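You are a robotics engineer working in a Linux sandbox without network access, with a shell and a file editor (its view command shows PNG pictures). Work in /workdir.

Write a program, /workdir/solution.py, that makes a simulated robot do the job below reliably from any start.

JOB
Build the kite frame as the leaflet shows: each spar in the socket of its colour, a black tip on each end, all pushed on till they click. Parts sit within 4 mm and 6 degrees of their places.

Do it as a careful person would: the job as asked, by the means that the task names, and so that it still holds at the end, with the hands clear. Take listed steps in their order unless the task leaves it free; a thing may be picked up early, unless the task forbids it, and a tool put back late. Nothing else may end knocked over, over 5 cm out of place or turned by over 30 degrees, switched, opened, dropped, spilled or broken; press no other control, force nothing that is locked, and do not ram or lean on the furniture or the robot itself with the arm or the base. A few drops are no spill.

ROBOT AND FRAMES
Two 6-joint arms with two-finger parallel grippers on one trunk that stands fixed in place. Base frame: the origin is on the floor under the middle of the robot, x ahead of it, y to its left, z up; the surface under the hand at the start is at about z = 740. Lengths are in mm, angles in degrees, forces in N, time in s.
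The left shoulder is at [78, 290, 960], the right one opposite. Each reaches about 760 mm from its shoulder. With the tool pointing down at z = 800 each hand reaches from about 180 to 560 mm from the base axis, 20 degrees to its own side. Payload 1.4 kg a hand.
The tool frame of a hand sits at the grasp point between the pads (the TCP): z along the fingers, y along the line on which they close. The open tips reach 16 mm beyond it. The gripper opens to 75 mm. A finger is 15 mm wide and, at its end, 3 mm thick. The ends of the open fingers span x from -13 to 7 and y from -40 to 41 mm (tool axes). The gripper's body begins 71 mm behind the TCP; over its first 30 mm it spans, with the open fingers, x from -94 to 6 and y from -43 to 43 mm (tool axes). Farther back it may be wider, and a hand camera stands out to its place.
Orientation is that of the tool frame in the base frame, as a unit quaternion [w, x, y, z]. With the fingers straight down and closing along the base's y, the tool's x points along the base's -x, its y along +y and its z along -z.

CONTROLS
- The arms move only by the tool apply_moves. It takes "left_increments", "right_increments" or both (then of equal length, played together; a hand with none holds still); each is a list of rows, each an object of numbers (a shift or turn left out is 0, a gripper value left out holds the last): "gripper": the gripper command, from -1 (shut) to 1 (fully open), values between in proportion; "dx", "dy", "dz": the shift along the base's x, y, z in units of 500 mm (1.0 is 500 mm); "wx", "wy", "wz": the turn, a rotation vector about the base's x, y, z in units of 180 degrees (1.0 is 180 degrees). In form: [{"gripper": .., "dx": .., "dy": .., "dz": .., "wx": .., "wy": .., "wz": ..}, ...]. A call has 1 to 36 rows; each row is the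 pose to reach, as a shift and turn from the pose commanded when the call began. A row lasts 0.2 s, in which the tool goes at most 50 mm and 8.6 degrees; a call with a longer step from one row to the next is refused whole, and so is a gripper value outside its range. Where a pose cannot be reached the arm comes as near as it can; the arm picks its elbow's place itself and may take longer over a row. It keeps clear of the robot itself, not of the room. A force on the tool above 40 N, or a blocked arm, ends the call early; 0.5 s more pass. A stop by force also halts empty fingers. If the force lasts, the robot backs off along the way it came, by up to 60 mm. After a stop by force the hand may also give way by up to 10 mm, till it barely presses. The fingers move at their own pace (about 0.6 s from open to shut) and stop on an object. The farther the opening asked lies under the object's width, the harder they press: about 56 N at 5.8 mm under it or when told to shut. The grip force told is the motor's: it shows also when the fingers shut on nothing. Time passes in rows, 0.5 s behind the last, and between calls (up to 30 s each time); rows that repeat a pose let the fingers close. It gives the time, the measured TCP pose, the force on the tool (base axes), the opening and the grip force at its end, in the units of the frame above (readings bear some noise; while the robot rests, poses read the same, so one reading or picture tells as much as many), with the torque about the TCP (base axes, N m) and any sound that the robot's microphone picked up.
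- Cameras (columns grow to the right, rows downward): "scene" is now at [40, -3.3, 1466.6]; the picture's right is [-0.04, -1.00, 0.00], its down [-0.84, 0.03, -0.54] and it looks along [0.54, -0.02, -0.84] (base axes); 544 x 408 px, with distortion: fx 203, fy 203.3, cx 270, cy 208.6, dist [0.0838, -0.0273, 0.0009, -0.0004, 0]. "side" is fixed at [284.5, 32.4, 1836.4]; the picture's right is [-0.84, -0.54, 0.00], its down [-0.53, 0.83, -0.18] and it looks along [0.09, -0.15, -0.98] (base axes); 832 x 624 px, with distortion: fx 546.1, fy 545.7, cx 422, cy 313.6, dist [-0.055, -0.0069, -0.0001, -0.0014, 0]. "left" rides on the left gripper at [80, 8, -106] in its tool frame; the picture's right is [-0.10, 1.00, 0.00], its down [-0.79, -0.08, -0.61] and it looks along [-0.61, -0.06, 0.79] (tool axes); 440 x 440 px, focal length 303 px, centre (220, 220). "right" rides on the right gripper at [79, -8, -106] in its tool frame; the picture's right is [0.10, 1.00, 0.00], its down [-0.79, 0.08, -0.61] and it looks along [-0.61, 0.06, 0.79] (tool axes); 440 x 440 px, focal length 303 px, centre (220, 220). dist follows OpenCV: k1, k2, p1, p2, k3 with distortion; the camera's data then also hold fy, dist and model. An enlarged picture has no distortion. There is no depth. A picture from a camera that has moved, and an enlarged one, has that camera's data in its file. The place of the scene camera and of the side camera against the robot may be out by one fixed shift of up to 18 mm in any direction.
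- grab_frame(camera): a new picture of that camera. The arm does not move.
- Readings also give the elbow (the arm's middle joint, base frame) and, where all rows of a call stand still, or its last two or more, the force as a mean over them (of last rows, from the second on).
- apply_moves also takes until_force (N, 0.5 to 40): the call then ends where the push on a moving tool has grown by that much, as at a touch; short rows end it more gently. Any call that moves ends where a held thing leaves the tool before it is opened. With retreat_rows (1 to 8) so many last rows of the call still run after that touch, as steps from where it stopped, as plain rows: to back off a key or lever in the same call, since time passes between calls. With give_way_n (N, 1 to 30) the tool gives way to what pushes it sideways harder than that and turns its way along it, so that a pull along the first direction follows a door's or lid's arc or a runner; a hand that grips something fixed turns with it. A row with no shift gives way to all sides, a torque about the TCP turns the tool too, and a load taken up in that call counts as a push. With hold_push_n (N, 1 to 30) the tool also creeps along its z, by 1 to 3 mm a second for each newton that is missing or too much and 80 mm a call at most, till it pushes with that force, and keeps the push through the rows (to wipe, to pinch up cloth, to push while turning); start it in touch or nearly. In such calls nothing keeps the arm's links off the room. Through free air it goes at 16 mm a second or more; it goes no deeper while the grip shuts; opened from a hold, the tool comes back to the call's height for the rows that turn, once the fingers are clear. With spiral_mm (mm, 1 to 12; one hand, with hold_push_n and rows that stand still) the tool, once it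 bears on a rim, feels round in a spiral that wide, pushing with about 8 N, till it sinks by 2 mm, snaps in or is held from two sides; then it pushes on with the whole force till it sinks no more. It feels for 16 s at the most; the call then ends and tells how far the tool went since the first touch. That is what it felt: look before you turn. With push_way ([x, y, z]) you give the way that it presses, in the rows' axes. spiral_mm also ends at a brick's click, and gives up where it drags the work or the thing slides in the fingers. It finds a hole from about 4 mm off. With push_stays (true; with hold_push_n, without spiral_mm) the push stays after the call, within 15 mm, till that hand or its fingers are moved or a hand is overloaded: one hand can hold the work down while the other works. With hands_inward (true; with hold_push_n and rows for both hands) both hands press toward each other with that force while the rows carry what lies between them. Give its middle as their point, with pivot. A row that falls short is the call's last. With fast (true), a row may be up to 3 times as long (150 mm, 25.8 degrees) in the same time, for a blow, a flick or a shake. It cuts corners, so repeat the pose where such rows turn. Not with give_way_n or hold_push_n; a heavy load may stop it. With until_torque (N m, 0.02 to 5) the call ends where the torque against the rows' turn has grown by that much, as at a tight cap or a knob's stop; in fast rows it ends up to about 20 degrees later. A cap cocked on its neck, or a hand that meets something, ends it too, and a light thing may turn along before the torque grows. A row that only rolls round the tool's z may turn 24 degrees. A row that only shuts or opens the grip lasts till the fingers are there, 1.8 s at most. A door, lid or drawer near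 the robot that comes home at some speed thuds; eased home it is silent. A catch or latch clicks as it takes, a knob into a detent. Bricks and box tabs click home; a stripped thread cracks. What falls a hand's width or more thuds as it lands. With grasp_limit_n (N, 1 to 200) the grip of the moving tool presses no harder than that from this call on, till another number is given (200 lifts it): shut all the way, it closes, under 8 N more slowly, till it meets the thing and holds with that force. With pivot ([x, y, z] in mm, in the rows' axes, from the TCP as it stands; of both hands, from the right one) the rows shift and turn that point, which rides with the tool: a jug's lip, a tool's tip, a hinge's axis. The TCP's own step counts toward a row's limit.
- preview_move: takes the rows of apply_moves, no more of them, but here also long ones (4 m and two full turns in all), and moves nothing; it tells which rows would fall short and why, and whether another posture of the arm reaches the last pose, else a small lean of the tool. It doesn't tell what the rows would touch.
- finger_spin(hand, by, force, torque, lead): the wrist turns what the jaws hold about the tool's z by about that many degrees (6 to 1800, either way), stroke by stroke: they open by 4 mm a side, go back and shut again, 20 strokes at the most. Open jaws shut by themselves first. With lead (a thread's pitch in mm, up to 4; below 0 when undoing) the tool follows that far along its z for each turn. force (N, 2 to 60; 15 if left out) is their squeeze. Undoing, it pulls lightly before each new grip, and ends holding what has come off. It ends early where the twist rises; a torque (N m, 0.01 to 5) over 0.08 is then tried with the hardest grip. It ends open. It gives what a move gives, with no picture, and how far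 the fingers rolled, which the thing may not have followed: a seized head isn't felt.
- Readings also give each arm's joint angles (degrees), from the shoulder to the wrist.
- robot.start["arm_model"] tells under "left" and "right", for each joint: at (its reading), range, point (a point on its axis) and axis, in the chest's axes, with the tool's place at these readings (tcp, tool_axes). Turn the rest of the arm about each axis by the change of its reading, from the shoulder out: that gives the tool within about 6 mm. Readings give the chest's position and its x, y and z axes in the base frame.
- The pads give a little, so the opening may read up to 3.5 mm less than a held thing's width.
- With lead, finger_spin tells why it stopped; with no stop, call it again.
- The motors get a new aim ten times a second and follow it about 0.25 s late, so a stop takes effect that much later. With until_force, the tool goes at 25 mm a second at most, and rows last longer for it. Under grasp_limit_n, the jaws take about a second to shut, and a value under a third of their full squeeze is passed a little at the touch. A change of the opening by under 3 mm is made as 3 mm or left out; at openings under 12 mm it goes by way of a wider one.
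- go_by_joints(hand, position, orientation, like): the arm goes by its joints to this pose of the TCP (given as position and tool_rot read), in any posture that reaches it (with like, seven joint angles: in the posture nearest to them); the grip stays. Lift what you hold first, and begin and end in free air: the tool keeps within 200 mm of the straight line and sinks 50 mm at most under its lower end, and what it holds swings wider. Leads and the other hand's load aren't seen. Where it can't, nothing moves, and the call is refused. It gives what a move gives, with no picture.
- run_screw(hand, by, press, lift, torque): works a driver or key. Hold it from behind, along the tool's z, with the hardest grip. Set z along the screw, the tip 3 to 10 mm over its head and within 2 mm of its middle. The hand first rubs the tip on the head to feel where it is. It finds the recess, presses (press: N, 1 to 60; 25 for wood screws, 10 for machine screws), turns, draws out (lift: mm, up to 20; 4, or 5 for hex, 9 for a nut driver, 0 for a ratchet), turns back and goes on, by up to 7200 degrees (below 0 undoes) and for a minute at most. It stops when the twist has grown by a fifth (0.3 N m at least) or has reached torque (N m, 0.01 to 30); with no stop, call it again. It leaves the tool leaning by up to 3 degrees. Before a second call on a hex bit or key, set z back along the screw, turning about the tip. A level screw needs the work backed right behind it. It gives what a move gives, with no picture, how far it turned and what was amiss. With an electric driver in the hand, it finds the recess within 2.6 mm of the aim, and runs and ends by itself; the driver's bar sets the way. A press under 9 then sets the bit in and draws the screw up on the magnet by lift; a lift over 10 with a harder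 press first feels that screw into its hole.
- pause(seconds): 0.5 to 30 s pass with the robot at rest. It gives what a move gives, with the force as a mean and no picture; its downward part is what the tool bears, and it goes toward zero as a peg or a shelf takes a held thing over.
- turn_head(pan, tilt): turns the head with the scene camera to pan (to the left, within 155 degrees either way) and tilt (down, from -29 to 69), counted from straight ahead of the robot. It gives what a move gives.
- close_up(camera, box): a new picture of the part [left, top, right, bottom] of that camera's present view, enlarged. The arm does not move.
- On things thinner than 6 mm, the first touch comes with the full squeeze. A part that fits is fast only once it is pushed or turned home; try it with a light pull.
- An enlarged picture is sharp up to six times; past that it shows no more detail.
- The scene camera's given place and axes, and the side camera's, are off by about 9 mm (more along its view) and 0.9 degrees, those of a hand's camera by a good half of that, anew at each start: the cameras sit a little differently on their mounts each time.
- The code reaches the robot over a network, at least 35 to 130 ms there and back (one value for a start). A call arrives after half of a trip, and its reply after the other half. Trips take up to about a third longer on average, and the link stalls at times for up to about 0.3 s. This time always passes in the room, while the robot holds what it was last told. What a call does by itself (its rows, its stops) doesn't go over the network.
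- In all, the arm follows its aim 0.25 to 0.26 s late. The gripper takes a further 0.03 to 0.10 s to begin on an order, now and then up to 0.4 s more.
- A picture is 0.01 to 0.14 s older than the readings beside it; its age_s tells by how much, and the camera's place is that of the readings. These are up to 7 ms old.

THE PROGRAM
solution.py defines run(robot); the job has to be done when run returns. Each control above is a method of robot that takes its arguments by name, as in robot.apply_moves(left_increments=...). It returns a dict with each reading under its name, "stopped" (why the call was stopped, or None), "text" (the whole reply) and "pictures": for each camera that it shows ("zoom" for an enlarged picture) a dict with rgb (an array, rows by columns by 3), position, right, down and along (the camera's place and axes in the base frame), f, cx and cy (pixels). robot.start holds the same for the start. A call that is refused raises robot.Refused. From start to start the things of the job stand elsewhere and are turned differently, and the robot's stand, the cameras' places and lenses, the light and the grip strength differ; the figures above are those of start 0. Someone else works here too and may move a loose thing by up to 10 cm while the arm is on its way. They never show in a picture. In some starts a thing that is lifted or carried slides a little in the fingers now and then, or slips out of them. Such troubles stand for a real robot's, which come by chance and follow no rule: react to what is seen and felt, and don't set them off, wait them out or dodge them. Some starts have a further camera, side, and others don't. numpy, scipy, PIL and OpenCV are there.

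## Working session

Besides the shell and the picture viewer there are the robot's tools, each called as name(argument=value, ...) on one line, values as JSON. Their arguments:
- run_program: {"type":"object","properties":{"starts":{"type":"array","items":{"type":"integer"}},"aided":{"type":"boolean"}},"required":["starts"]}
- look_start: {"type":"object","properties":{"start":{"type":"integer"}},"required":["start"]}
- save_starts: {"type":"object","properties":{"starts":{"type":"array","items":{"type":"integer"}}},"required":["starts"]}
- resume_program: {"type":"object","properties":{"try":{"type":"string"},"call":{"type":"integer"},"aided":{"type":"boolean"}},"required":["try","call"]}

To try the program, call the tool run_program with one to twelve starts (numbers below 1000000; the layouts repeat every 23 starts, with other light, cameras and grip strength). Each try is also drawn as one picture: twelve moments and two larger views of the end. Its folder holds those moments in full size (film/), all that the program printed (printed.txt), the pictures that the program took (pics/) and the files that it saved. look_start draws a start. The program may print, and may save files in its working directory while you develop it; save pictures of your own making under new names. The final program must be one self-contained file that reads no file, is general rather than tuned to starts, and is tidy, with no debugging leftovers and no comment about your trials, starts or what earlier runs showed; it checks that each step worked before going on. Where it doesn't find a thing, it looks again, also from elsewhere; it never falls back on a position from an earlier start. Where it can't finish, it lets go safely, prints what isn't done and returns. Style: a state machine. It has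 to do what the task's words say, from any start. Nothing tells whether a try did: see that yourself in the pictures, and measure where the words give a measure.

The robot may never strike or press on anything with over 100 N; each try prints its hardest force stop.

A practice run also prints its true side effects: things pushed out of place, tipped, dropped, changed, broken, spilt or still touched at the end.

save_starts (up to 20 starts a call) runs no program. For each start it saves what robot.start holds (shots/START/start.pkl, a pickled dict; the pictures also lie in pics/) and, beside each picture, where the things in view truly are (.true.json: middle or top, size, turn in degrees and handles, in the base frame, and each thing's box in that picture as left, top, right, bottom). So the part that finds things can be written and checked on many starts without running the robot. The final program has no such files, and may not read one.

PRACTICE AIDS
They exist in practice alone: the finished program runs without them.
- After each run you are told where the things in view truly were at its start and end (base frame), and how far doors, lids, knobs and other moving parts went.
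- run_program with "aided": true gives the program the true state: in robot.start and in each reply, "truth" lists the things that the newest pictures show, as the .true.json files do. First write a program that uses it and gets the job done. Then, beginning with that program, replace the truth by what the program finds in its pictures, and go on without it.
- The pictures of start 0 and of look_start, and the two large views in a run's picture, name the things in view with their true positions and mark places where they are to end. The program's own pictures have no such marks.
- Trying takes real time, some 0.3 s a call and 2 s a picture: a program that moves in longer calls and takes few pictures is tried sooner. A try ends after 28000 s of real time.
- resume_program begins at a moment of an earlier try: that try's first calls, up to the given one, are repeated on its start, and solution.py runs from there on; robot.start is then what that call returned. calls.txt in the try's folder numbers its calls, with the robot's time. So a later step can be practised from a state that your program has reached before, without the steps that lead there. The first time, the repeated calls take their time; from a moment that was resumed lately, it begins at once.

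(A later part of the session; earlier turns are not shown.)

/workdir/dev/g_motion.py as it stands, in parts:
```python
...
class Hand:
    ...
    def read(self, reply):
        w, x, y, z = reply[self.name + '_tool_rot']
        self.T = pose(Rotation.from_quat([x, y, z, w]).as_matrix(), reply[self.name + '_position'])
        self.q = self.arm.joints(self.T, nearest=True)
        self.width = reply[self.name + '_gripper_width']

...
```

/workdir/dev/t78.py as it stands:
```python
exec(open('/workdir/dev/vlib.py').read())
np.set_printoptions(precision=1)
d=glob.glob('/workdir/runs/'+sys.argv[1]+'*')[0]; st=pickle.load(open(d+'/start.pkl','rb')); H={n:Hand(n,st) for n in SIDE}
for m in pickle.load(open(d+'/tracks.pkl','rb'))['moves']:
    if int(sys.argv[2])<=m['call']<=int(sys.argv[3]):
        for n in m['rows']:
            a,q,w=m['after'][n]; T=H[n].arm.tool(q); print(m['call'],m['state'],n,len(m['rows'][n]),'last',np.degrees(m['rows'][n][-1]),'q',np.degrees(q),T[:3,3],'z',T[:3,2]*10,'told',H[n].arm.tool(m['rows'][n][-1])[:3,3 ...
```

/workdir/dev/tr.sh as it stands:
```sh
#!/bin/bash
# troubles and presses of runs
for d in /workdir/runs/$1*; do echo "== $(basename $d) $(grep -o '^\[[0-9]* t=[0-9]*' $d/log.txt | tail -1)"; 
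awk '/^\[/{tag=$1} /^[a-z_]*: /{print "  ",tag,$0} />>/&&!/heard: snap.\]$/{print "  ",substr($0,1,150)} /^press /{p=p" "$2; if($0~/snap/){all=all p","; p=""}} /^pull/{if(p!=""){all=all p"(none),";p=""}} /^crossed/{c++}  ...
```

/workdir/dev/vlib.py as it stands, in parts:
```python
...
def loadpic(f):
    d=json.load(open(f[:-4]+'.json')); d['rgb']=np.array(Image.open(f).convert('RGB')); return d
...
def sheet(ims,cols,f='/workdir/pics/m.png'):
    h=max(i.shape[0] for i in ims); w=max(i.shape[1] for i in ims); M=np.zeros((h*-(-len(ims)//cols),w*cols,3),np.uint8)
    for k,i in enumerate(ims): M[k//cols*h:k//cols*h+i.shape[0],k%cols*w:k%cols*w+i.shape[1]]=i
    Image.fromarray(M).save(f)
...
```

run_program(starts=[192,177,197,198,199,200,201,202,203,204,205,206])

```text
start 192: the program ran to its end; ended at 969 s after 463 calls; force stops 0; side effects: none; picture: runs/046_start192/film.png
truly, at the start (base frame, mm): centre cross middle [464.0, 402.0, 757.0], turned -155.0 degrees; yellow spar middle [505.0, -33.0, 759.0], turned -59.0 degrees; spar tip middle [570.0, 460.0, 761.0], turned 0.0 degrees; blue spar middle [495.0, 1.0, 759.0], turned -59.0 degrees; spar tip middle [374.0, -262.0, 761.0], turned -2.0 degrees; red spar middle [478.0, 30.0, 759.0], turned -59.0 degrees; spar tip middle [614.0, 460.0, 761.0], turned 0.0 degrees; green spar middle [530.0, -57.0, 759.0], turned -59.0 degrees; spar tip middle [418.0, -264.0, 761.0], turned -2.0 degrees; tip board middle [395.0, -264.0, 748.0], turned -92.0 degrees; tip board middle [591.0, 459.0, 748.0], turned -89.0 degrees
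truly, at the end (base frame, mm): centre cross middle [364.0, 257.0, 757.0], turned 15.0 degrees; yellow spar middle [293.0, 238.0, 748.0], turned -75.0 degrees; spar tip middle [236.0, 222.0, 748.0], turned 105.0 degrees; blue spar middle [496.0, 293.0, 748.0], turned 105.0 degrees; spar tip middle [411.0, 85.0, 748.0], turned 15.0 degrees; red spar middle [339.0, 350.0, 748.0], turned -165.0 degrees; spar tip middle [614.0, 324.0, 747.0], turned -75.0 degrees; green spar middle [389.0, 164.0, 748.0], turned -165.0 degrees; spar tip middle [318.0, 429.0, 748.0], turned 15.0 degrees; tip board middle [395.0, -264.0, 748.0], turned -92.0 degrees; tip board middle [590.0, 459.0, 748.0], turned -90.0 degrees
0 recoveries; The kite frame is built.

start 177: the program ran to its end; ended at 947 s after 462 calls; force stops 0; side effects: none; picture: runs/046_start177/film.png
truly, at the start (base frame, mm): centre cross middle [462.0, 163.0, 757.0], turned 68.0 degrees; yellow spar middle [595.0, -27.0, 759.0], turned -113.0 degrees; spar tip middle [634.0, 449.0, 761.0], turned -39.0 degrees; blue spar middle [616.0, 1.0, 759.0], turned -113.0 degrees; spar tip middle [460.0, -305.0, 761.0], turned 32.0 degrees; red spar middle [630.0, 32.0, 759.0], turned -113.0 degrees; spar tip middle [668.0, 422.0, 761.0], turned -39.0 degrees; green spar middle [590.0, -61.0, 759.0], turned -113.0 degrees; spar tip middle [497.0, -282.0, 761.0], turned 32.0 degrees; tip board middle [478.0, -295.0, 748.0], turned -58.0 degrees
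truly, at the end (base frame, mm): centre cross middle [447.0, 235.0, 757.0], turned -108.0 degrees; yellow spar middle [470.0, 306.0, 748.0], turned 161.0 degrees; spar tip middle [366.0, -10.0, 747.0], turned 162.0 degrees; blue spar middle [404.0, 105.0, 748.0], turned -18.0 degrees; spar tip middle [278.0, 291.0, 748.0], turned 72.0 degrees; red spar middle [539.0, 205.0, 748.0], turned 72.0 degrees; spar tip middle [488.0, 362.0, 748.0], turned -18.0 degrees; green spar middle [355.0, 265.0, 748.0], turned 72.0 degrees; spar tip middle [616.0, 179.0, 748.0], turned -108.0 degrees; tip board middle [478.0, -295.0, 748.0], turned -57.0 degrees
2 recoveries; The kite frame is built.

start 197: the program ran to its end; ended at 957 s after 474 calls; force stops 1, the hardest at 40 N; side effects: none; picture: runs/046_start197/film.png
truly, at the start (base frame, mm): centre cross middle [442.0, -51.0, 757.0], turned -32.0 degrees; yellow spar middle [448.0, -256.0, 759.0], turned -96.0 degrees; spar tip middle [405.0, 397.0, 761.0], turned -19.0 degrees; blue spar middle [460.0, -223.0, 759.0], turned -96.0 degrees; spar tip middle [635.0, -331.0, 761.0], turned -24.0 degrees; red spar middle [463.0, -190.0, 759.0], turned -96.0 degrees; spar tip middle [446.0, 383.0, 761.0], turned -19.0 degrees; green spar middle [453.0, -291.0, 759.0], turned -96.0 degrees; spar tip middle [675.0, -349.0, 761.0], turned -24.0 degrees; tip board middle [424.0, 389.0, 748.0], turned -108.0 degrees; spar rest middle [449.0, -239.0, 750.0], turned -96.0 degrees
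truly, at the end (base frame, mm): centre cross middle [443.0, 96.0, 757.0], turned 58.0 degrees; yellow spar middle [404.0, 33.0, 748.0], turned 149.0 degrees; spar tip middle [373.0, -17.0, 748.0], turned 148.0 degrees; blue spar middle [515.0, 213.0, 748.0], turned 149.0 degrees; spar tip middle [595.0, 3.0, 748.0], turned -122.0 degrees; red spar middle [361.0, 147.0, 748.0], turned -122.0 degrees; spar tip middle [578.0, 316.0, 747.0], turned -31.0 degrees; green spar middle [525.0, 45.0, 748.0], turned -122.0 degrees; spar tip middle [291.0, 190.0, 748.0], turned 58.0 degrees; tip board middle [424.0, 390.0, 748.0], turned -108.0 degrees; spar rest middle [449.0, -241.0, 750.0], turned -96.0 degrees
2 recoveries; The kite frame is built.

start 198: the program ran to its end; ended at 931 s after 432 calls; force stops 0; side effects: none; picture: runs/046_start198/film.png
truly, at the start (base frame, mm): centre cross middle [467.0, 402.0, 757.0], turned 172.0 degrees; yellow spar middle [525.0, -57.0, 759.0], turned -112.0 degrees; spar tip middle [634.0, 410.0, 761.0], turned -19.0 degrees; blue spar middle [546.0, -28.0, 759.0], turned -112.0 degrees; spar tip middle [511.0, -267.0, 761.0], turned -18.0 degrees; red spar middle [558.0, 3.0, 759.0], turned -112.0 degrees; spar tip middle [676.0, 395.0, 761.0], turned -19.0 degrees; green spar middle [520.0, -91.0, 759.0], turned -112.0 degrees; spar tip middle [553.0, -281.0, 761.0], turned -18.0 degrees; tip board middle [531.0, -275.0, 748.0], turned -108.0 degrees; tip board middle [654.0, 402.0, 748.0], turned -109.0 degrees; spar rest middle [531.0, -40.0, 750.0], turned -112.0 degrees
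truly, at the end (base frame, mm): centre cross middle [360.0, 294.0, 757.0], turned -26.0 degrees; yellow spar middle [294.0, 326.0, 748.0], turned -116.0 degrees; spar tip middle [241.0, 352.0, 748.0], turned 64.0 degrees; blue spar middle [483.0, 233.0, 748.0], turned 64.0 degrees; spar tip middle [282.0, 134.0, 748.0], turned 154.0 degrees; red spar middle [403.0, 380.0, 748.0], turned 154.0 degrees; spar tip middle [592.0, 180.0, 747.0], turned -116.0 degrees; green spar middle [318.0, 207.0, 748.0], turned 154.0 degrees; spar tip middle [439.0, 454.0, 748.0], turned -26.0 degrees; tip board middle [530.0, -276.0, 748.0], turned -107.0 degrees
0 recoveries; The kite frame is built.

start 199: the program ran to its end; ended at 935 s after 437 calls; force stops 0; side effects: none; picture: runs/046_start199/film.png
truly, at the start (base frame, mm): centre cross middle [555.0, 190.0, 757.0], turned 7.0 degrees; yellow spar middle [398.0, -215.0, 759.0], turned -86.0 degrees; spar tip middle [540.0, 363.0, 761.0], turned 8.0 degrees; blue spar middle [405.0, -181.0, 759.0], turned -86.0 degrees; spar tip middle [596.0, -385.0, 761.0], turned -23.0 degrees; red spar middle [403.0, -147.0, 759.0], turned -86.0 degrees; spar tip middle [583.0, 369.0, 761.0], turned 8.0 degrees; green spar middle [409.0, -249.0, 759.0], turned -86.0 degrees; spar tip middle [637.0, -402.0, 761.0], turned -23.0 degrees; tip board middle [561.0, 365.0, 748.0], turned -82.0 degrees; spar rest middle [397.0, -198.0, 750.0], turned -86.0 degrees; tip board middle [615.0, -394.0, 748.0], turned -113.0 degrees
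truly, at the end (base frame, mm): centre cross middle [359.0, 89.0, 757.0], turned -30.0 degrees; yellow spar middle [295.0, 125.0, 748.0], turned -120.0 degrees; spar tip middle [584.0, -39.0, 747.0], turned -119.0 degrees; blue spar middle [478.0, 21.0, 748.0], turned 61.0 degrees; spar tip middle [447.0, 244.0, 748.0], turned -30.0 degrees; red spar middle [407.0, 173.0, 748.0], turned -31.0 degrees; spar tip middle [243.0, 154.0, 748.0], turned 60.0 degrees; green spar middle [312.0, 5.0, 748.0], turned 150.0 degrees; spar tip middle [271.0, -66.0, 748.0], turned 150.0 degrees; spar rest middle [397.0, -202.0, 750.0], turned -86.0 degrees; tip board middle [559.0, 370.0, 748.0], turned -83.0 degrees; tip board middle [613.0, -393.0, 748.0], turned -113.0 degrees
0 recoveries; The kite frame is built.

start 200: the program ran to its end; ended at 903 s after 427 calls; force stops 0; side effects: none; picture: runs/046_start200/film.png
truly, at the start (base frame, mm): centre cross middle [462.0, 163.0, 757.0], turned 68.0 degrees; yellow spar middle [595.0, -27.0, 759.0], turned -113.0 degrees; spar tip middle [634.0, 449.0, 761.0], turned -39.0 degrees; blue spar middle [616.0, 1.0, 759.0], turned -113.0 degrees; spar tip middle [460.0, -305.0, 761.0], turned 32.0 degrees; red spar middle [630.0, 32.0, 759.0], turned -113.0 degrees; spar tip middle [668.0, 422.0, 761.0], turned -39.0 degrees; green spar middle [590.0, -61.0, 759.0], turned -113.0 degrees; spar tip middle [497.0, -282.0, 761.0], turned 32.0 degrees; tip board middle [478.0, -295.0, 748.0], turned -58.0 degrees; tip board middle [650.0, 436.0, 748.0], turned -128.0 degrees; spar rest middle [602.0, -10.0, 750.0], turned -113.0 degrees
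truly, at the end (base frame, mm): centre cross middle [384.0, 342.0, 757.0], turned -18.0 degrees; yellow spar middle [314.0, 365.0, 748.0], turned -108.0 degrees; spar tip middle [630.0, 261.0, 747.0], turned -108.0 degrees; blue spar middle [514.0, 299.0, 748.0], turned 72.0 degrees; spar tip middle [329.0, 172.0, 748.0], turned 162.0 degrees; red spar middle [414.0, 433.0, 748.0], turned 162.0 degrees; spar tip middle [258.0, 383.0, 748.0], turned 72.0 degrees; green spar middle [354.0, 250.0, 748.0], turned 162.0 degrees; spar tip middle [440.0, 511.0, 748.0], turned -18.0 degrees; tip board middle [476.0, -294.0, 748.0], turned -59.0 degrees
0 recoveries; The kite frame is built.

start 201: the program ran to its end; ended at 965 s after 447 calls; force stops 0; side effects: none; picture: runs/046_start201/film.png
truly, at the start (base frame, mm): centre cross middle [452.0, -98.0, 757.0], turned -39.0 degrees; yellow spar middle [470.0, -261.0, 759.0], turned -81.0 degrees; spar tip middle [464.0, 256.0, 761.0], turned 14.0 degrees; blue spar middle [473.0, -226.0, 759.0], turned -81.0 degrees; spar tip middle [428.0, -400.0, 761.0], turned -31.0 degrees; red spar middle [468.0, -192.0, 759.0], turned -81.0 degrees; spar tip middle [507.0, 267.0, 761.0], turned 14.0 degrees; green spar middle [483.0, -293.0, 759.0], turned -81.0 degrees; spar tip middle [466.0, -422.0, 761.0], turned -31.0 degrees; spar rest middle [467.0, -243.0, 750.0], turned -81.0 degrees; tip board middle [485.0, 260.0, 748.0], turned -76.0 degrees; tip board middle [446.0, -411.0, 748.0], turned -120.0 degrees
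truly, at the end (base frame, mm): centre cross middle [384.0, 97.0, 757.0], turned 13.0 degrees; yellow spar middle [312.0, 80.0, 748.0], turned 103.0 degrees; spar tip middle [635.0, 157.0, 747.0], turned -77.0 degrees; blue spar middle [517.0, 129.0, 748.0], turned 103.0 degrees; spar tip middle [425.0, -76.0, 748.0], turned -167.0 degrees; red spar middle [362.0, 192.0, 748.0], turned -167.0 degrees; spar tip middle [254.0, 67.0, 748.0], turned 103.0 degrees; green spar middle [406.0, 3.0, 748.0], turned -167.0 degrees; spar tip middle [343.0, 271.0, 748.0], turned 13.0 degrees; tip board middle [451.0, -404.0, 748.0], turned -119.0 degrees; spar rest middle [465.0, -232.0, 750.0], turned -83.0 degrees; tip board middle [485.0, 258.0, 748.0], turned -76.0 degrees
0 recoveries; The kite frame is built.

start 202: the program ran to its end; ended at 962 s after 449 calls; force stops 0; side effects: none; picture: runs/046_start202/film.png
truly, at the start (base frame, mm): centre cross middle [552.0, 150.0, 757.0], turned 127.0 degrees; yellow spar middle [621.0, -234.0, 759.0], turned -99.0 degrees; spar tip middle [526.0, 371.0, 761.0], turned 9.0 degrees; blue spar middle [635.0, -202.0, 759.0], turned -99.0 degrees; spar tip middle [607.0, -354.0, 761.0], turned 7.0 degrees; red spar middle [641.0, -168.0, 759.0], turned -99.0 degrees; spar tip middle [569.0, 378.0, 761.0], turned 9.0 degrees; green spar middle [624.0, -269.0, 759.0], turned -99.0 degrees; spar tip middle [651.0, -349.0, 761.0], turned 7.0 degrees; tip board middle [547.0, 374.0, 748.0], turned -80.0 degrees; tip board middle [628.0, -353.0, 748.0], turned -83.0 degrees
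truly, at the end (base frame, mm): centre cross middle [501.0, 160.0, 757.0], turned -121.0 degrees; yellow spar middle [539.0, 224.0, 748.0], turned 149.0 degrees; spar tip middle [369.0, -62.0, 747.0], turned 150.0 degrees; blue spar middle [431.0, 43.0, 748.0], turned -30.0 degrees; spar tip middle [348.0, 251.0, 748.0], turned 59.0 degrees; red spar middle [584.0, 111.0, 748.0], turned 59.0 degrees; spar tip middle [569.0, 275.0, 748.0], turned -31.0 degrees; green spar middle [418.0, 209.0, 748.0], turned 59.0 degrees; spar tip middle [654.0, 69.0, 748.0], turned -121.0 degrees; tip board middle [546.0, 375.0, 748.0], turned -81.0 degrees; tip board middle [628.0, -353.0, 748.0], turned -83.0 degrees
1 recoveries; The kite frame is built.

start 203: the program ran to its end; ended at 1033 s after 499 calls; force stops 0; side effects: none; picture: runs/046_start203/film.png
truly, at the start (base frame, mm): centre cross middle [495.0, 170.0, 757.0], turned 162.0 degrees; yellow spar middle [662.0, -8.0, 759.0], turned -57.0 degrees; spar tip middle [528.0, 429.0, 761.0], turned -23.0 degrees; blue spar middle [651.0, 25.0, 759.0], turned -57.0 degrees; spar tip middle [485.0, -151.0, 761.0], turned 6.0 degrees; red spar middle [632.0, 54.0, 759.0], turned -57.0 degrees; spar tip middle [569.0, 412.0, 761.0], turned -23.0 degrees; green spar middle [688.0, -32.0, 759.0], turned -57.0 degrees; spar tip middle [529.0, -147.0, 761.0], turned 6.0 degrees; tip board middle [506.0, -150.0, 748.0], turned -84.0 degrees; tip board middle [547.0, 420.0, 748.0], turned -113.0 degrees
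truly, at the end (base frame, mm): centre cross middle [425.0, 179.0, 757.0], turned 34.0 degrees; yellow spar middle [363.0, 138.0, 748.0], turned -57.0 degrees; spar tip middle [640.0, 323.0, 747.0], turned 125.0 degrees; blue spar middle [539.0, 255.0, 748.0], turned 124.0 degrees; spar tip middle [524.0, 31.0, 748.0], turned -146.0 degrees; red spar middle [371.0, 260.0, 748.0], turned -146.0 degrees; spar tip middle [314.0, 105.0, 748.0], turned 124.0 degrees; green spar middle [479.0, 99.0, 748.0], turned -146.0 degrees; spar tip middle [326.0, 327.0, 748.0], turned 34.0 degrees; tip board middle [547.0, 420.0, 748.0], turned -113.0 degrees; tip board middle [506.0, -150.0, 748.0], turned -84.0 degrees
3 recoveries; The kite frame is built.

start 204: the program ran to its end; ended at 942 s after 459 calls; force stops 0; side effects: none; picture: runs/046_start204/film.png
truly, at the start (base frame, mm): centre cross middle [515.0, 474.0, 757.0], turned -88.0 degrees; yellow spar middle [467.0, -176.0, 759.0], turned -97.0 degrees; spar tip middle [617.0, 298.0, 761.0], turned 10.0 degrees; blue spar middle [481.0, -143.0, 759.0], turned -97.0 degrees; spar tip middle [621.0, -328.0, 761.0], turned 34.0 degrees; red spar middle [485.0, -110.0, 759.0], turned -97.0 degrees; spar tip middle [660.0, 306.0, 761.0], turned 10.0 degrees; green spar middle [472.0, -211.0, 759.0], turned -97.0 degrees; spar tip middle [658.0, -303.0, 761.0], turned 34.0 degrees; spar rest middle [470.0, -158.0, 750.0], turned -97.0 degrees; tip board middle [639.0, -317.0, 748.0], turned -56.0 degrees; tip board middle [637.0, 301.0, 748.0], turned -80.0 degrees
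truly, at the end (base frame, mm): centre cross middle [424.0, 301.0, 757.0], turned 46.0 degrees; yellow spar middle [373.0, 247.0, 748.0], turned -44.0 degrees; spar tip middle [332.0, 204.0, 748.0], turned 136.0 degrees; blue spar middle [518.0, 399.0, 748.0], turned 137.0 degrees; spar tip middle [553.0, 178.0, 748.0], turned -134.0 degrees; red spar middle [354.0, 367.0, 748.0], turned -134.0 degrees; spar tip middle [602.0, 487.0, 747.0], turned -43.0 degrees; green spar middle [494.0, 234.0, 748.0], turned -134.0 degrees; spar tip middle [295.0, 424.0, 748.0], turned 46.0 degrees; spar rest middle [467.0, -173.0, 750.0], turned -96.0 degrees; tip board middle [636.0, 302.0, 748.0], turned -79.0 degrees; tip board middle [638.0, -317.0, 748.0], turned -54.0 degrees
2 recoveries; The kite frame is built.

start 205: the program ran to its end; ended at 963 s after 446 calls; force stops 0; side effects: none; picture: runs/046_start205/film.png
truly, at the start (base frame, mm): centre cross middle [464.0, 189.0, 757.0], turned -97.0 degrees; yellow spar middle [514.0, -116.0, 759.0], turned -57.0 degrees; spar tip middle [641.0, 338.0, 761.0], turned 36.0 degrees; blue spar middle [503.0, -83.0, 759.0], turned -57.0 degrees; spar tip middle [579.0, -328.0, 761.0], turned 10.0 degrees; red spar middle [484.0, -54.0, 759.0], turned -57.0 degrees; spar tip middle [676.0, 364.0, 761.0], turned 36.0 degrees; green spar middle [540.0, -139.0, 759.0], turned -57.0 degrees; spar tip middle [623.0, -320.0, 761.0], turned 10.0 degrees; tip board middle [600.0, -325.0, 748.0], turned -80.0 degrees; tip board middle [658.0, 349.0, 748.0], turned -54.0 degrees; spar rest middle [504.0, -101.0, 750.0], turned -57.0 degrees
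truly, at the end (base frame, mm): centre cross middle [426.0, 195.0, 757.0], turned -33.0 degrees; yellow spar middle [363.0, 235.0, 748.0], turned -123.0 degrees; spar tip middle [643.0, 56.0, 747.0], turned 56.0 degrees; blue spar middle [541.0, 121.0, 748.0], turned 58.0 degrees; spar tip middle [330.0, 45.0, 748.0], turned 147.0 degrees; red spar middle [478.0, 276.0, 748.0], turned 147.0 degrees; spar tip middle [314.0, 267.0, 748.0], turned 57.0 degrees; green spar middle [374.0, 114.0, 748.0], turned 147.0 degrees; spar tip middle [522.0, 345.0, 748.0], turned -33.0 degrees; tip board middle [598.0, -327.0, 748.0], turned -80.0 degrees; spar rest middle [506.0, -104.0, 750.0], turned -56.0 degrees
1 recoveries; The kite frame is built.

start 206: the program ran to its end; ended at 946 s after 458 calls; force stops 0; side effects: none; picture: runs/046_start206/film.png
truly, at the start (base frame, mm): centre cross middle [557.0, 133.0, 757.0], turned 84.0 degrees; yellow spar middle [578.0, -227.0, 759.0], turned -114.0 degrees; spar tip middle [505.0, 346.0, 761.0], turned -23.0 degrees; blue spar middle [600.0, -200.0, 759.0], turned -114.0 degrees; spar tip middle [651.0, -443.0, 761.0], turned -12.0 degrees; red spar middle [613.0, -169.0, 759.0], turned -114.0 degrees; spar tip middle [545.0, 329.0, 761.0], turned -23.0 degrees; green spar middle [572.0, -262.0, 759.0], turned -114.0 degrees; spar tip middle [694.0, -452.0, 761.0], turned -12.0 degrees; tip board middle [524.0, 337.0, 748.0], turned -113.0 degrees
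truly, at the end (base frame, mm): centre cross middle [443.0, 157.0, 757.0], turned 29.0 degrees; yellow spar middle [378.0, 121.0, 748.0], turned -61.0 degrees; spar tip middle [668.0, 284.0, 747.0], turned -61.0 degrees; blue spar middle [562.0, 224.0, 748.0], turned 120.0 degrees; spar tip middle [530.0, 2.0, 748.0], turned -151.0 degrees; red spar middle [395.0, 242.0, 748.0], turned -151.0 degrees; spar tip middle [326.0, 92.0, 748.0], turned 119.0 degrees; green spar middle [490.0, 73.0, 748.0], turned -151.0 degrees; spar tip middle [355.0, 313.0, 748.0], turned 29.0 degrees; tip board middle [524.0, 339.0, 748.0], turned -112.0 degrees; spar rest middle [582.0, -214.0, 750.0], turned -113.0 degrees
0 recoveries; The kite frame is built.
```

```bash
cd /workdir/dev; ./tr.sh 046 | cut -c1-260 | grep -v "frame is built"
```

```text
== 046_start177 [461 t=944
   [272 present: the part has shifted in the fingers
   [281 present: the tip does not sit right in the fingers
   presses:  0, 0, 0, 0, 0, 0, 0, 0, crossings 9 close_ins 26
== 046_start192 [462 t=968
   presses:  0, 0, 0, 0, 0, 0, 0 -3 3, 0, crossings 10 close_ins 30
== 046_start197 [473 t=955
   [65 inspect: the tip cannot be looked at
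      >> 374 stopped in row 1 (right hand): the force on the tool passed its limit at 40 N (the readings are from after the stop); the commanded pose is 
   [368 lay: a move was cut short: stopped in row 1 (right hand): the force on the tool passed its limit at 40 N (the readings are from after the stop); the commanded pose is now the measured one
   presses:  0, 0, 0, 0, 0, 0, 0, 0, crossings 9 close_ins 30
== 046_start198 [431 t=929
   presses:  0, 0, 0, 0, 0, 0, 0, 0, crossings 8 close_ins 25
== 046_start199 [436 t=932
   presses:  0, 0, 0, 0, 0, 0, 0, 0, crossings 8 close_ins 28
== 046_start200 [426 t=902
   presses:  0, 0, 0, 0, 0, 0, 0, 0, crossings 8 close_ins 26
== 046_start201 [446 t=962
   presses:  0, 0, 0, 0, 0, 0, 0, 0, crossings 8 close_ins 26
== 046_start202 [448 t=959
   [60 pick: the cross does not lie as expected
   presses:  0, 0, 0, 0, 0, 0, 0, 0, crossings 8 close_ins 26
== 046_start203 [498 t=1031
      >> 127 None ["right hand out of reach, approached as far as the arm can: row 1 (row 1: the arm can't take that pose from this posture; short by 0.0
   [121 lay: a move was cut short: out of reach
   [317 pick: the tip does not lie as expected
   [452 align: the seat is not seen
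   presses:  0, 0, 0, 0, 0, 0 -3, 0, 0, crossings 11 close_ins 31
== 046_start204 [458 t=940
   [282 pick: the tip does not lie as expected
   [289 inspect: the tip is not where it was seen
   presses:  0, 0, 0, 0, 0, 0, 0, 0, crossings 8 close_ins 20
== 046_start205 [445 t=961
      >> 147 stopped in row 5 (right hand): the held thing left the tool; the commanded pose is now the measured one ['stopped in row 5 (right hand): the
   [139 pick: a move was cut short: stopped in row 5 (right hand): the held thing left the tool; the commanded pose is now the measured one
   presses:  0, 0, 0, 0, 0, 0, 0, 0, crossings 8 close_ins 22
== 046_start206 [457 t=944
   presses:  0, 0, 0, 0, 0, 0, 0, 0, crossings 11 close_ins 27
```

```bash
cd /workdir/dev; export OMP_NUM_THREADS=1; python3 t78.py 046_start197 368 376 | cut -c1-210; python3 t78.py 037_start178 355 362 | cut -c1-210;  python3 t78.py 046_start203 121 128 | cut -c1-210; python3 t78.py 038_start193 436 438 | cut -c1-210; python3 t78.py 037_start180 121 126 | cut -c1-210; grep -h ">> 127" ../runs/046_start203/log.txt;  grep -h ">> 437" ../runs/038_start193/log.txt; grep -v "^      v" ../runs/046_start197/log.txt | sed -n 1,34p | cut -c1-260
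```

```text
370 lay right 20 last [-13.4   7.2 142.1  21.6  33.9  74. ] q [-13.5   7.5 142.2  21.2  33.9  73.7] [ 294.2 -415.7  805.7] z [-0.  -5.7 -8.2] told [ 294.8 -415.5  807.5] 25.1
371 lay right 3 last [-13.4  14.4 144.9  11.4  33.9  74. ] q [-13.4  13.7 144.3  12.5  33.8  73.9] [ 296.9 -415.5  777.4] z [ 0.1 -5.7 -8.2] told [ 294.1 -415.   773.1] 25.1
372 lay right 12 last [-13.4  19.1 145.7   5.8  33.9  74. ] q [-12.7  16.8 144.7   9.   35.8  73.7] [ 297.2 -418.1  766.8] z [ 0. -6. -8.] told [ 294.3 -415.   754. ] 25.1
373 lay right 2 last [-13.4  19.1 145.7   5.8  33.9  74. ] q [-12.8  16.8 145.1   8.3  35.4  73.6] [ 297.3 -417.7  765.9] z [ 0.1 -6.  -8. ] told [ 294.3 -415.   754. ] 42.9
374 recover left 2 last [  5.7  13.2 115.2  51.4   0.2 -29.1] q [  5.6  13.  115.1  51.7   0.5 -28.6] [332.3 303.8 872.9] z [  0.   -0.1 -10. ] told [332.9 305.2 871.5] 6.8
375 recover right 4 last [-12.8   7.9 142.4  20.   35.4  73.8] q [-12.7   8.8 143.1  19.2  35.5  73.9] [ 292.8 -416.1  799.6] z [-0.  -5.9 -8. ] told [ 297.4 -417.6  805.9] 42.9
376 pick right 26 last [-20.1  27.  105.6  56.9   3.4 -19.8] q [-20.   27.4 105.7  56.4   3.5 -19.6] [ 315.2 -419.3  841.4] z [-1.8  0.  -9.8] told [ 315.3 -420.   844.6] 30.0
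357 lay right 21 last [ 34.4  19.  125.   35.6  -0.   64.6] q [ 34.4  18.9 125.5  35.3  -0.1  64.7] [ 267.6 -109.3  804.7] z [  0.   0. -10.] told [ 269.5 -108.6  805.8] 25.1
358 lay right 3 last [ 34.3  24.9 126.9  28.    0.   64.3] q [ 34.4  24.1 126.8  28.4  -0.   64.7] [ 271.4 -106.8  775.6] z [  0.1   0.1 -10. ] told [ 270.1 -108.9  771.3] 25.1
359 lay right 12 last [ 34.3  28.4 127.7  23.8   0.   64.3] q [ 34.   26.9 126.9  25.6  -0.9  63.8] [ 271.9 -106.1  762.2] z [ -0.    0.2 -10. ] told [ 270.2 -108.9  752.2] 25.1
360 lay right 2 last [ 34.3  28.4 127.7  23.8   0.   64.3] q [ 34.1  27.1 126.9  25.9  -0.9  63.7] [ 270.6 -107.   761.4] z [ -0.1   0.1 -10. ] told [ 270.2 -108.9  752.2] 43.1
361 recover left 2 last [  5.7  12.9 115.2  51.4   0.  -29.3] q [  5.4  12.6 115.6  51.7   0.3 -29. ] [330.4 303.3 873.1] z [  0.   -0.1 -10. ] told [333.3 305.5 872.4] 6.8
362 recover right 4 last [ 34.   20.  124.4  35.5  -0.9  63.7] q [ 33.9  20.7 125.1  34.8  -0.9  63.6] [ 267.8 -109.8  798.3] z [ -0.2   0.1 -10. ] told [ 270.8 -107.   804. ] 43.1
123 lay right 20 last [ 40.5  15.6 133.6  -2.  -20.3 -28.2] q [ 40.6  15.7 133.6  -1.7 -20.2 -28.3] [310.5 -35.3 812.9] z [ 1.6  5.9 -7.9] told [312.  -34.6 814.4] 4.3
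124 lay right 4 last [ 40.4  24.9 135.8 -13.8 -20.5 -28.3] q [ 40.6  24.3 134.9 -12.6 -20.1 -28.1] [316.2 -30.6 773.3] z [ 1.7  6.  -7.8] told [313.5 -33.4 768.5] 4.3
125 lay right 12 last [ 40.4  29.1 136.2 -18.4 -20.5 -28.3] q [ 40.3  28.  135.5 -19.7 -21.2 -28.3] [322.8 -23.7 761.2] z [ 1.9  6.3 -7.5] told [313.6 -33.4 749.5] 4.3
126 lay right 2 last [ 40.4  29.1 136.2 -18.4 -20.5 -28.3] q [ 40.3  27.9 135.5 -19.6 -21.3 -28.5] [323.2 -23.1 762. ] z [ 1.9  6.3 -7.5] told [313.6 -33.4 749.5] 22.1
127 recover left 2 last [  5.7  13.  115.3  51.4   0.2 -29.1] q [  5.6  13.4 115.5  51.3  -0.3 -29.4] [331.2 305.9 869.5] z [ -0.    0.1 -10. ] told [332.5 305.1 871.9] 7.0
128 recover right 5 last [ 40.2  19.5 134.1 -10.2 -21.3 -28.4] q [ 40.   19.8 137.5 -16.4 -21.8 -28.6] [322.4 -24.6 797.7] z [ 2.1  6.6 -7.2] told [324.3 -22.7 803.3] 22.3
436 release right 2 last [  6.7  25.   99.3  34.6 -43.1  42.9] q [  6.7  24.9  99.7  33.5 -39.9  43. ] [ 447.1 -123.8  928.6] z [ 2.1  6.7 -7.1] told [ 442.  -118.5  935.9] 29.8
437 recover left 2 last [-33.2  25.1  90.9  61.3  63.3  85.2] q [-33.1  25.4  91.1  61.9  62.3  85.4] [310.  -14.5 952.9] z [-4.7 -7.5 -4.6] told [310.2 -17.9 957.4] 7.0
438 lay right 13 last [-21.6  -4.4 112.6  71.5   0.2 -31.7] q [-21.1  -6.4 113.8  69.1   0.2 -31.6] [ 256.5 -401.1  964.1] z [  0.6  -0.2 -10. ] told [ 251.3 -401.4  963.5] 29.8
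121 lay right 20 last [ 43.   13.  137.   -3.5 -19.1 -26.1] q [ 43.2  12.8 137.4  -3.7 -19.1 -26.1] [291.2 -33.7 815.1] z [ 1.6  6.  -7.9] told [292.6 -33.4 815.2] 4.2
122 lay right 4 last [ 42.9  23.1 139.4 -16.  -19.1 -26.2] q [ 43.2  22.7 138.7 -15.3 -19.  -26.1] [295.5 -29.9 771.4] z [ 1.6  6.  -7.8] told [293.5 -33.5 767.2] 4.2
123 lay right 12 last [ 42.9  27.6 139.8 -20.8 -19.1 -26.2] q [ 42.9  26.2 139.5 -22.6 -19.8 -26.2] [302.2 -22.4 761.1] z [ 1.8  6.3 -7.5] told [293.5 -33.6 748.1] 4.3
124 lay right 2 last [ 42.9  27.6 139.8 -20.8 -19.1 -26.2] q [ 42.9  25.9 139.7 -22.3 -21.2 -26.1] [298.2 -21.4 762.3] z [ 1.6  6.4 -7.5] told [293.5 -33.6 748.1] 22.1
125 recover left 2 last [  5.6  13.3 115.1  51.4   0.  -29.3] q [  5.4  13.8 115.2  51.2  -0.2 -29. ] [332.4 304.9 868.5] z [ -0.1   0.  -10. ] told [332.9 305.3 871.1] 7.0
126 recover right 5 last [ 42.7  17.2 137.9 -11.8 -21.3 -26.1] q [ 42.5  17.9 141.6 -18.6 -22.  -26.4] [296.2 -23.2 795.2] z [ 1.8  6.7 -7.2] told [299.4 -21.2 802.3] 22.2
   >> 127 None ["right hand out of reach, approached as far as the arm can: row 1 (row 1: the arm can't take that pose from this posture; short by 0.0 mm and 3.0 degrees)"]
   >> 437 None ["right hand out of reach, approached as far as the arm can: row 1 (row 1: the arm can't take that pose from this posture; short by 0.0 mm and 3.0 degrees)"]
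[0 t=0] survey   
    loose [('yellow', [422, -240]), ('green', [404, -272]), ('blue', [372, -200]), ('cross', [454, -52]), ('red', [416, -170]), ('tip', [641, -320]), ('tip', [682, -339]), ('tip', [415, 414]), ('tip', [457, 399]), ('tip', [807, 230])]
[18 t=3] calibrate   
    errors [array([9.6, 3.7, 0.8]), array([0., 0., 0.])]
[21 t=40] calibrate   
    errors [array([9.6, 3.7, 0.8]), array([ 4.5, -0.6, -7. ])]
[26 t=48] scan   
    loose [('yellow', [422, -240]), ('green', [404, -272]), ('blue', [372, -200]), ('cross', [454, -52]), ('red', [416, -170]), ('tip', [641, -320]), ('tip', [682, -339]), ('tip', [415, 414]), ('tip', [457, 399]), ('tip', [807, 230])]
[26 t=48] inspect cross [454.2 -52.3 755. ] 
    at [443.6 -54.2 753.4] axis [ 8.6 -5.1  0.1] support 0.93
[29 t=52] inspect tip [414.8 413.6 755. ] 
    at [444.4 386.4 762.5] axis [3.  9.5 0.3] support 0.97
[32 t=65] plan tip [444.4 386.4 762.5] 
    grasp (array([  0.,   0., -10.]), 25.0) 1.1s
[32 t=65] pick tip [444.4 386.4 762.5] left
    width 25.1
[40 t=90] lay   left
    laid tip [348.7  66.5 747. ] [-8.7  5.   0. ]
[47 t=103] inspect tip [456.6 399.2 755. ] 
    at [403.  397.8 760.7] axis [ 2.9  9.6 -0.1] support 0.96
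[50 t=107] plan tip [403.  397.8 760.7] 
    grasp (array([  0.,   0., -10.]), 25.0) 1.5s
[50 t=107] pick tip [403.  397.8 760.7] left
    width 25.1
[58 t=132] lay   left
    laid tip [293.5 -68.7 747. ] [-5.   8.7  0. ]
[65 t=145] inspect tip [806.6 229.5 755. ] 
inspect: the tip cannot be looked at
[65 t=145] recover   
[65 t=145] plan cross [443.6 -54.2 753.4] 
    grasp (array([ 3.4,  0. , -9.4]), 7.0) 1.1s
[65 t=145] pick cross [443.6 -54.2 753.4] left
    width 7.2
[73 t=161] lay   left
```

```bash
cd /workdir/dev; export OMP_NUM_THREADS=1; python3 t78.py 046_start205 139 150 | cut -c1-210; grep -A32 "^\[139" ../runs/046_start205/log.txt | cut -c1-200
```

```text
139 pick right 12 last [ -7.2  29.2 104.9  54.9 -12.   51.8] q [ -7.1  29.4 105.   54.8 -11.9  51.9] [ 369.1 -269.6  839. ] z [-1.3  2.2 -9.7] told [ 370.1 -270.1  840.6] 22.5
141 pick right 14 last [ -7.7  39.1 107.4  45.  -14.8  50.6] q [ -7.5  39.2 107.5  44.8 -14.7  50.5] [ 366.3 -264.8  776.8] z [-1.6  2.8 -9.5] told [ 367.  -265.4  777.7] 22.5
143 pick right 12 last [ -6.6  42.7 108.   40.6 -15.   51.9] q [ -6.8  41.8 107.9  40.8 -14.7  51.9] [ 370.1 -260.5  758.4] z [-1.5  2.7 -9.5] told [ 367.  -258.5  753.7] 22.5
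144 pick right 2 last [ -6.6  42.7 108.   40.6 -15.   51.9] q [ -6.8  41.8 107.9  40.9 -14.8  51.9] [ 369.8 -260.4  758.5] z [-1.5  2.7 -9.5] told [ 367.  -258.5  753.7] 4.6
145 pick right 3 last [ -6.6  40.5 107.8  43.  -15.   51.9] q [ -6.8  41.2 108.   42.  -14.7  51.9] [ 366.7 -260.   762.2] z [-1.6  2.7 -9.5] told [ 366.9 -258.4  767.7] 4.6
146 pick right 5 last [ -6.6  31.9 104.9  54.5 -15.   51.9] q [ -6.7  32.5 105.6  53.9 -14.8  51.8] [ 363.2 -259.1  824.8] z [-1.7  2.8 -9.5] told [ 366.7 -258.4  830.5] 0.0
147 recover left 2 last [  5.8  13.2 115.   51.7   0.2 -29.1] q [  5.6  13.7 115.2  51.6   0.5 -29.4] [331.5 303.8 869.6] z [ -0.1  -0.1 -10. ] told [332.6 305.6 872.3] 6.9
148 inspect right 14 last [ 21.2  28.1  86.1  74.4   5.  -29.8] q [ 20.8  28.8  86.8  74.    4.6 -29.3] [ 368.  -220.1  911.2] z [-1.3 -1.4 -9.8] told [ 370.5 -218.6  917.5] 74.5
[139 t=320] plan blue [ 353.5 -243.4  744.8] 
    grasp working 0.0s
[139 t=320] pick blue [ 353.5 -243.4  744.8] right
      v30 blue 0.86 d [-0.8 -0.5  3.5] a 3.6
      v31 blue 0.92 d [2.  3.8 0.2] a 0.2
   >> 147 stopped in row 5 (right hand): the held thing left the tool; the commanded pose is now the measured one ['stopped in row 5 (right hand): the held thing left the tool; the commanded pose is n
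pick: a move was cut short: stopped in row 5 (right hand): the held thing left the tool; the commanded pose is now the measured one
[147 t=335] recover   
[148 t=336] inspect blue [ 352.6 -241.   755. ] 
    at [ 338.4 -244.5  750.7] axis [ 5.1 -8.6 -0. ] support 0.85
[151 t=340] plan blue [ 338.4 -244.5  750.7] 
    grasp (array([  0.,   0., -10.]), 4.8) 1.2s
[151 t=340] pick blue [ 338.4 -244.5  750.7] right
      v33 blue 0.86 d [-5.1 11.6 -5.6] a 2.8
      v34 blue 0.89 d [-0.1  4.7  1.8] a 0.3
    width 4.6
[160 t=365] lay   right
    laid blue [ 353.5 -243.4  744.8] [ 5.  -8.7  0. ]
[167 t=377] plan blue [ 353.5 -243.4  744.8] 
    grasp working 0.0s
[167 t=377] pick blue [ 353.5 -243.4  744.8] right
      v35 blue 0.86 d [-4.2  0.6  3.3] a 3.3
      v36 blue 0.91 d [1.8 3.3 0.2] a 0.4
    width 4.4
[175 t=392] present   
      v37 blue 0.94 d [-2.   0.6 -1. ] a 0.4
      v38 cross 0.83 d [ 0.1 -0.2  0. ] a 0.2
      v39 blue 0.91 d [-0.4  0.2  0.3] a 0.8
      v39 cross 0.87 d [-0.2  5.2 -9.6] a 2.9
      closed [12.9 -1.2 -1.4]
[182 t=407] align   
      v40 blue 0.93 d [ 0.2 -0.1 -0.2] a 1.0
      v40 cross 0.87 d [0.1 1.9 5.1] a 0.5
      closed [ 5.6  0.2 -1.3]
      v41 blue 0.94 d [0.4 0.3 0.2] a 0.2
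```

```bash
cd /workdir; cat dev/c_parts.py | head -120
```

```text
# ------------------------------------------------------------------- parts
# A spar's origin is its plug's end, a tip's its mouth; x runs from there along the part.
# The cross's origin is where the sockets' axes meet, with x through the blue socket and z through the fin.
SPAR_LENGTH = {'yellow': 116.0, 'blue': 241.0, 'green': 161.0, 'red': 161.0}
BETWEEN_RIBS = {'yellow': 57.0, 'blue': 56.0, 'green': 69.0, 'red': 69.0}  # where its rest leaves a spar free
SOCKET_YAW = {'blue': 0.0, 'red': 90.0, 'yellow': 180.0, 'green': 270.0}
SOCKET_MOUTH, PLUG_LENGTH, TIP_DEPTH = 32.0, 16.0, 12.0
LEAFLET = [('spar', colour) for colour in SPAR_LENGTH] + [('tip', colour) for colour in SPAR_LENGTH]

Sort = collections.namedtuple('Sort', 'middle radius lying')
SORTS = {'cross': Sort(np.array([0.0, 0, 4]), 36.0, 10.0),
         'spar': Sort(np.array([27.0, 0, 0]), 32.0, 4.8),
         'tip': Sort(np.array([13.0, 0, 0]), 16.0, 7.0)}
END_FOR_END = pose(turn(EZ, 180), 2 * SORTS['tip'].middle)


def seat_in_frame(sort, colour):
    """Where a part meets the frame: a socket's mouth or a spar's free end, with x pointing outward."""
    return pose(turn(EZ, SOCKET_YAW[colour])) @ shift(SOCKET_MOUTH + (sort == 'tip') * (SPAR_LENGTH[colour] - PLUG_LENGTH))


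def ball_row(start, end, radius, spacing):
    count = int(np.ceil(np.linalg.norm(np.subtract(end, start)) / spacing)) + 1
    return np.column_stack([np.linspace(start, end, count), np.full(count, float(radius))])


def frame_balls(fitted):
    balls = [[[0, 0, 5, 18]]]
    for colour in SOCKET_YAW:
        end = seat_in_frame('tip', colour)[:3, 3]
        balls.append([[*(23 * unit(end)), 10]])
        if ('spar', colour) in fitted:
            balls.append(ball_row(40 * unit(end), end - 4 * unit(end), 6, 18))
        if ('tip', colour) in fitted:
            balls.append([[*(end + 2 * unit(end)), 10]])
    return np.vstack(balls)


def upright(sort, T):
    """A round part's pose with its z as near to the vertical as its axis allows."""
    return T if sort == 'cross' else pose(axes_along(T[:3, 0]), T[:3, 3])


def levelled(seen, known, eye):
    """A round part's pose, slid along the line of sight and tipped until it lies in the xy plane of `known`."""
    seen, eye = inverse(known) @ seen, place(inverse(known), eye)
    return known @ pose(axes_along(seen[:3, 0] * (1, 1, 0)), eye + (seen[:3, 3] - eye) * eye[2] / (eye[2] - seen[2, 3]))


class Part:
    """A spar (named by its colour), a tip, or the cross with all that is fitted to it."""

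    def __init__(self, name, spot, fitted=()):
        self.name, self.sort = name, name if name in SORTS else 'spar'
        self.T = pose(None, spot - SORTS[self.sort].middle)
        self.known = False  # a hand's camera has seen how it is turned
        self.laid = False  # a hand has put it on the bare table
        self.awkward = False  # the fitting hand cannot get it, so it is fetched while both hands are free
        self.fumbles = 0  # picks that have failed; after them other grasps are tried
        self.fitted = fitted

    @property
    def spot(self):
        return place(self.T, SORTS[self.sort].middle)

    def explains(self, sighting):
        """Whether what was taken for another part can only have been this one, or something fitted to it."""
        return (sighting.name == self.name != 'tip'
                or bool(self.fitted) and ball_gap(carry(self.T, self.balls()), np.array([[*sighting.spot, 25]])) < 0)

    def balls(self):
        if self.sort == 'cross':
            return frame_balls(self.fitted)
        if self.sort == 'tip':
            return np.array([[7.0, 0, 0, 9], [19, 0, 0, 9]])
        return ball_row([4, 0, 0], [SPAR_LENGTH[self.name] - 4, 0, 0], 6, 18)
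```

```bash
cd /workdir/dev; export OMP_NUM_THREADS=1; cat > t86.py <<'E'
exec(open('/workdir/dev/vlib.py').read())
ims=[]
for s in (197,199,201,203,204,206):
    d=f'/workdir/runs/046_start{s}'; best=None
    for f in sorted(glob.glob(d+'/pics/0[01]*_zoom.png')):
        p=loadpic(f); rgb=p['rgb'].astype(int)
        if p['position'][0]>150: continue
        white=((rgb.min(2)>0.75*rgb.max(2))&(rgb.min(2)>np.percentile(rgb.min(2),99)*.8)); 
        dark=(rgb.max(2)<90)
        sc=(cv2.dilate(white.astype(np.uint8),np.ones((5,5)))&dark).sum()
        if best is None or sc>best[0]: best=(sc,p['rgb'])
    ims.append(best[1])
sheet(ims,3)
E
python3 t86.py
```

```text
Traceback (most recent call last):
  File "/workdir/dev/t86.py", line 12, in <module>
    ims.append(best[1])
               ~~~~^^^
TypeError: 'NoneType' object is not subscriptable
```

View /workdir/pics/m.png

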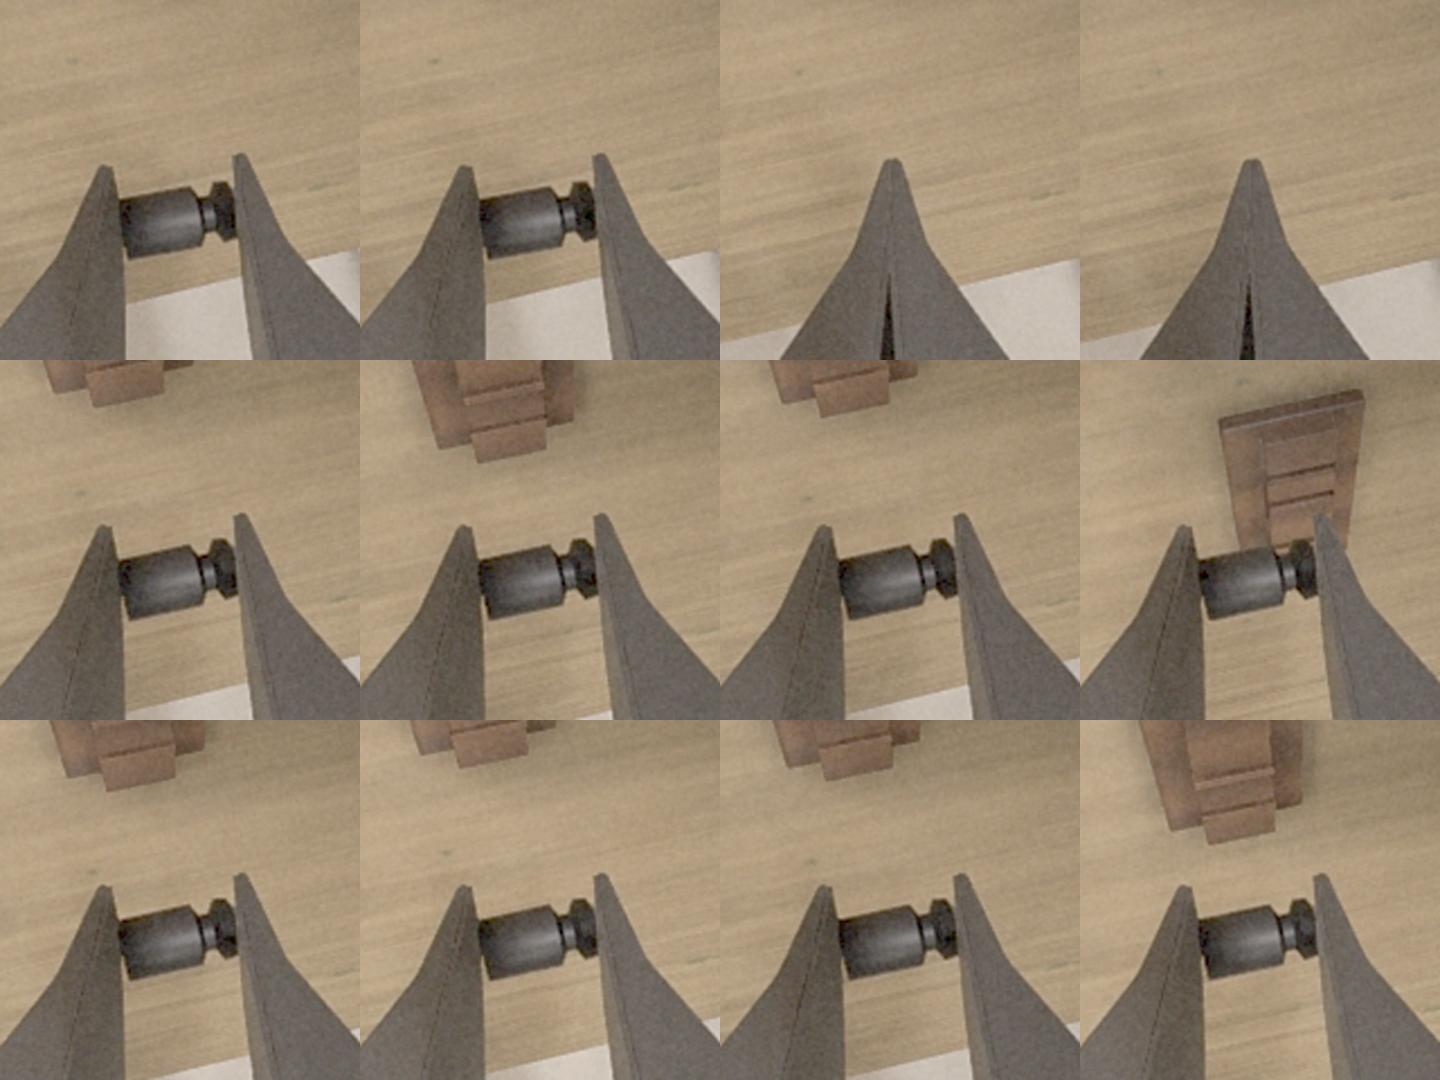

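```bash
cd /workdir/dev; export OMP_NUM_THREADS=1; sed -i "s/if p\['position'\]\[0\]>150: continue/if p['position'][2]<1100: continue/; s/    ims.append(best\[1\])/    if best: ims.append(cv2.resize(best[1],(600,450),interpolation=cv2.INTER_AREA))/" t86.py; python3 t86.py
```

```text
(no output)
```

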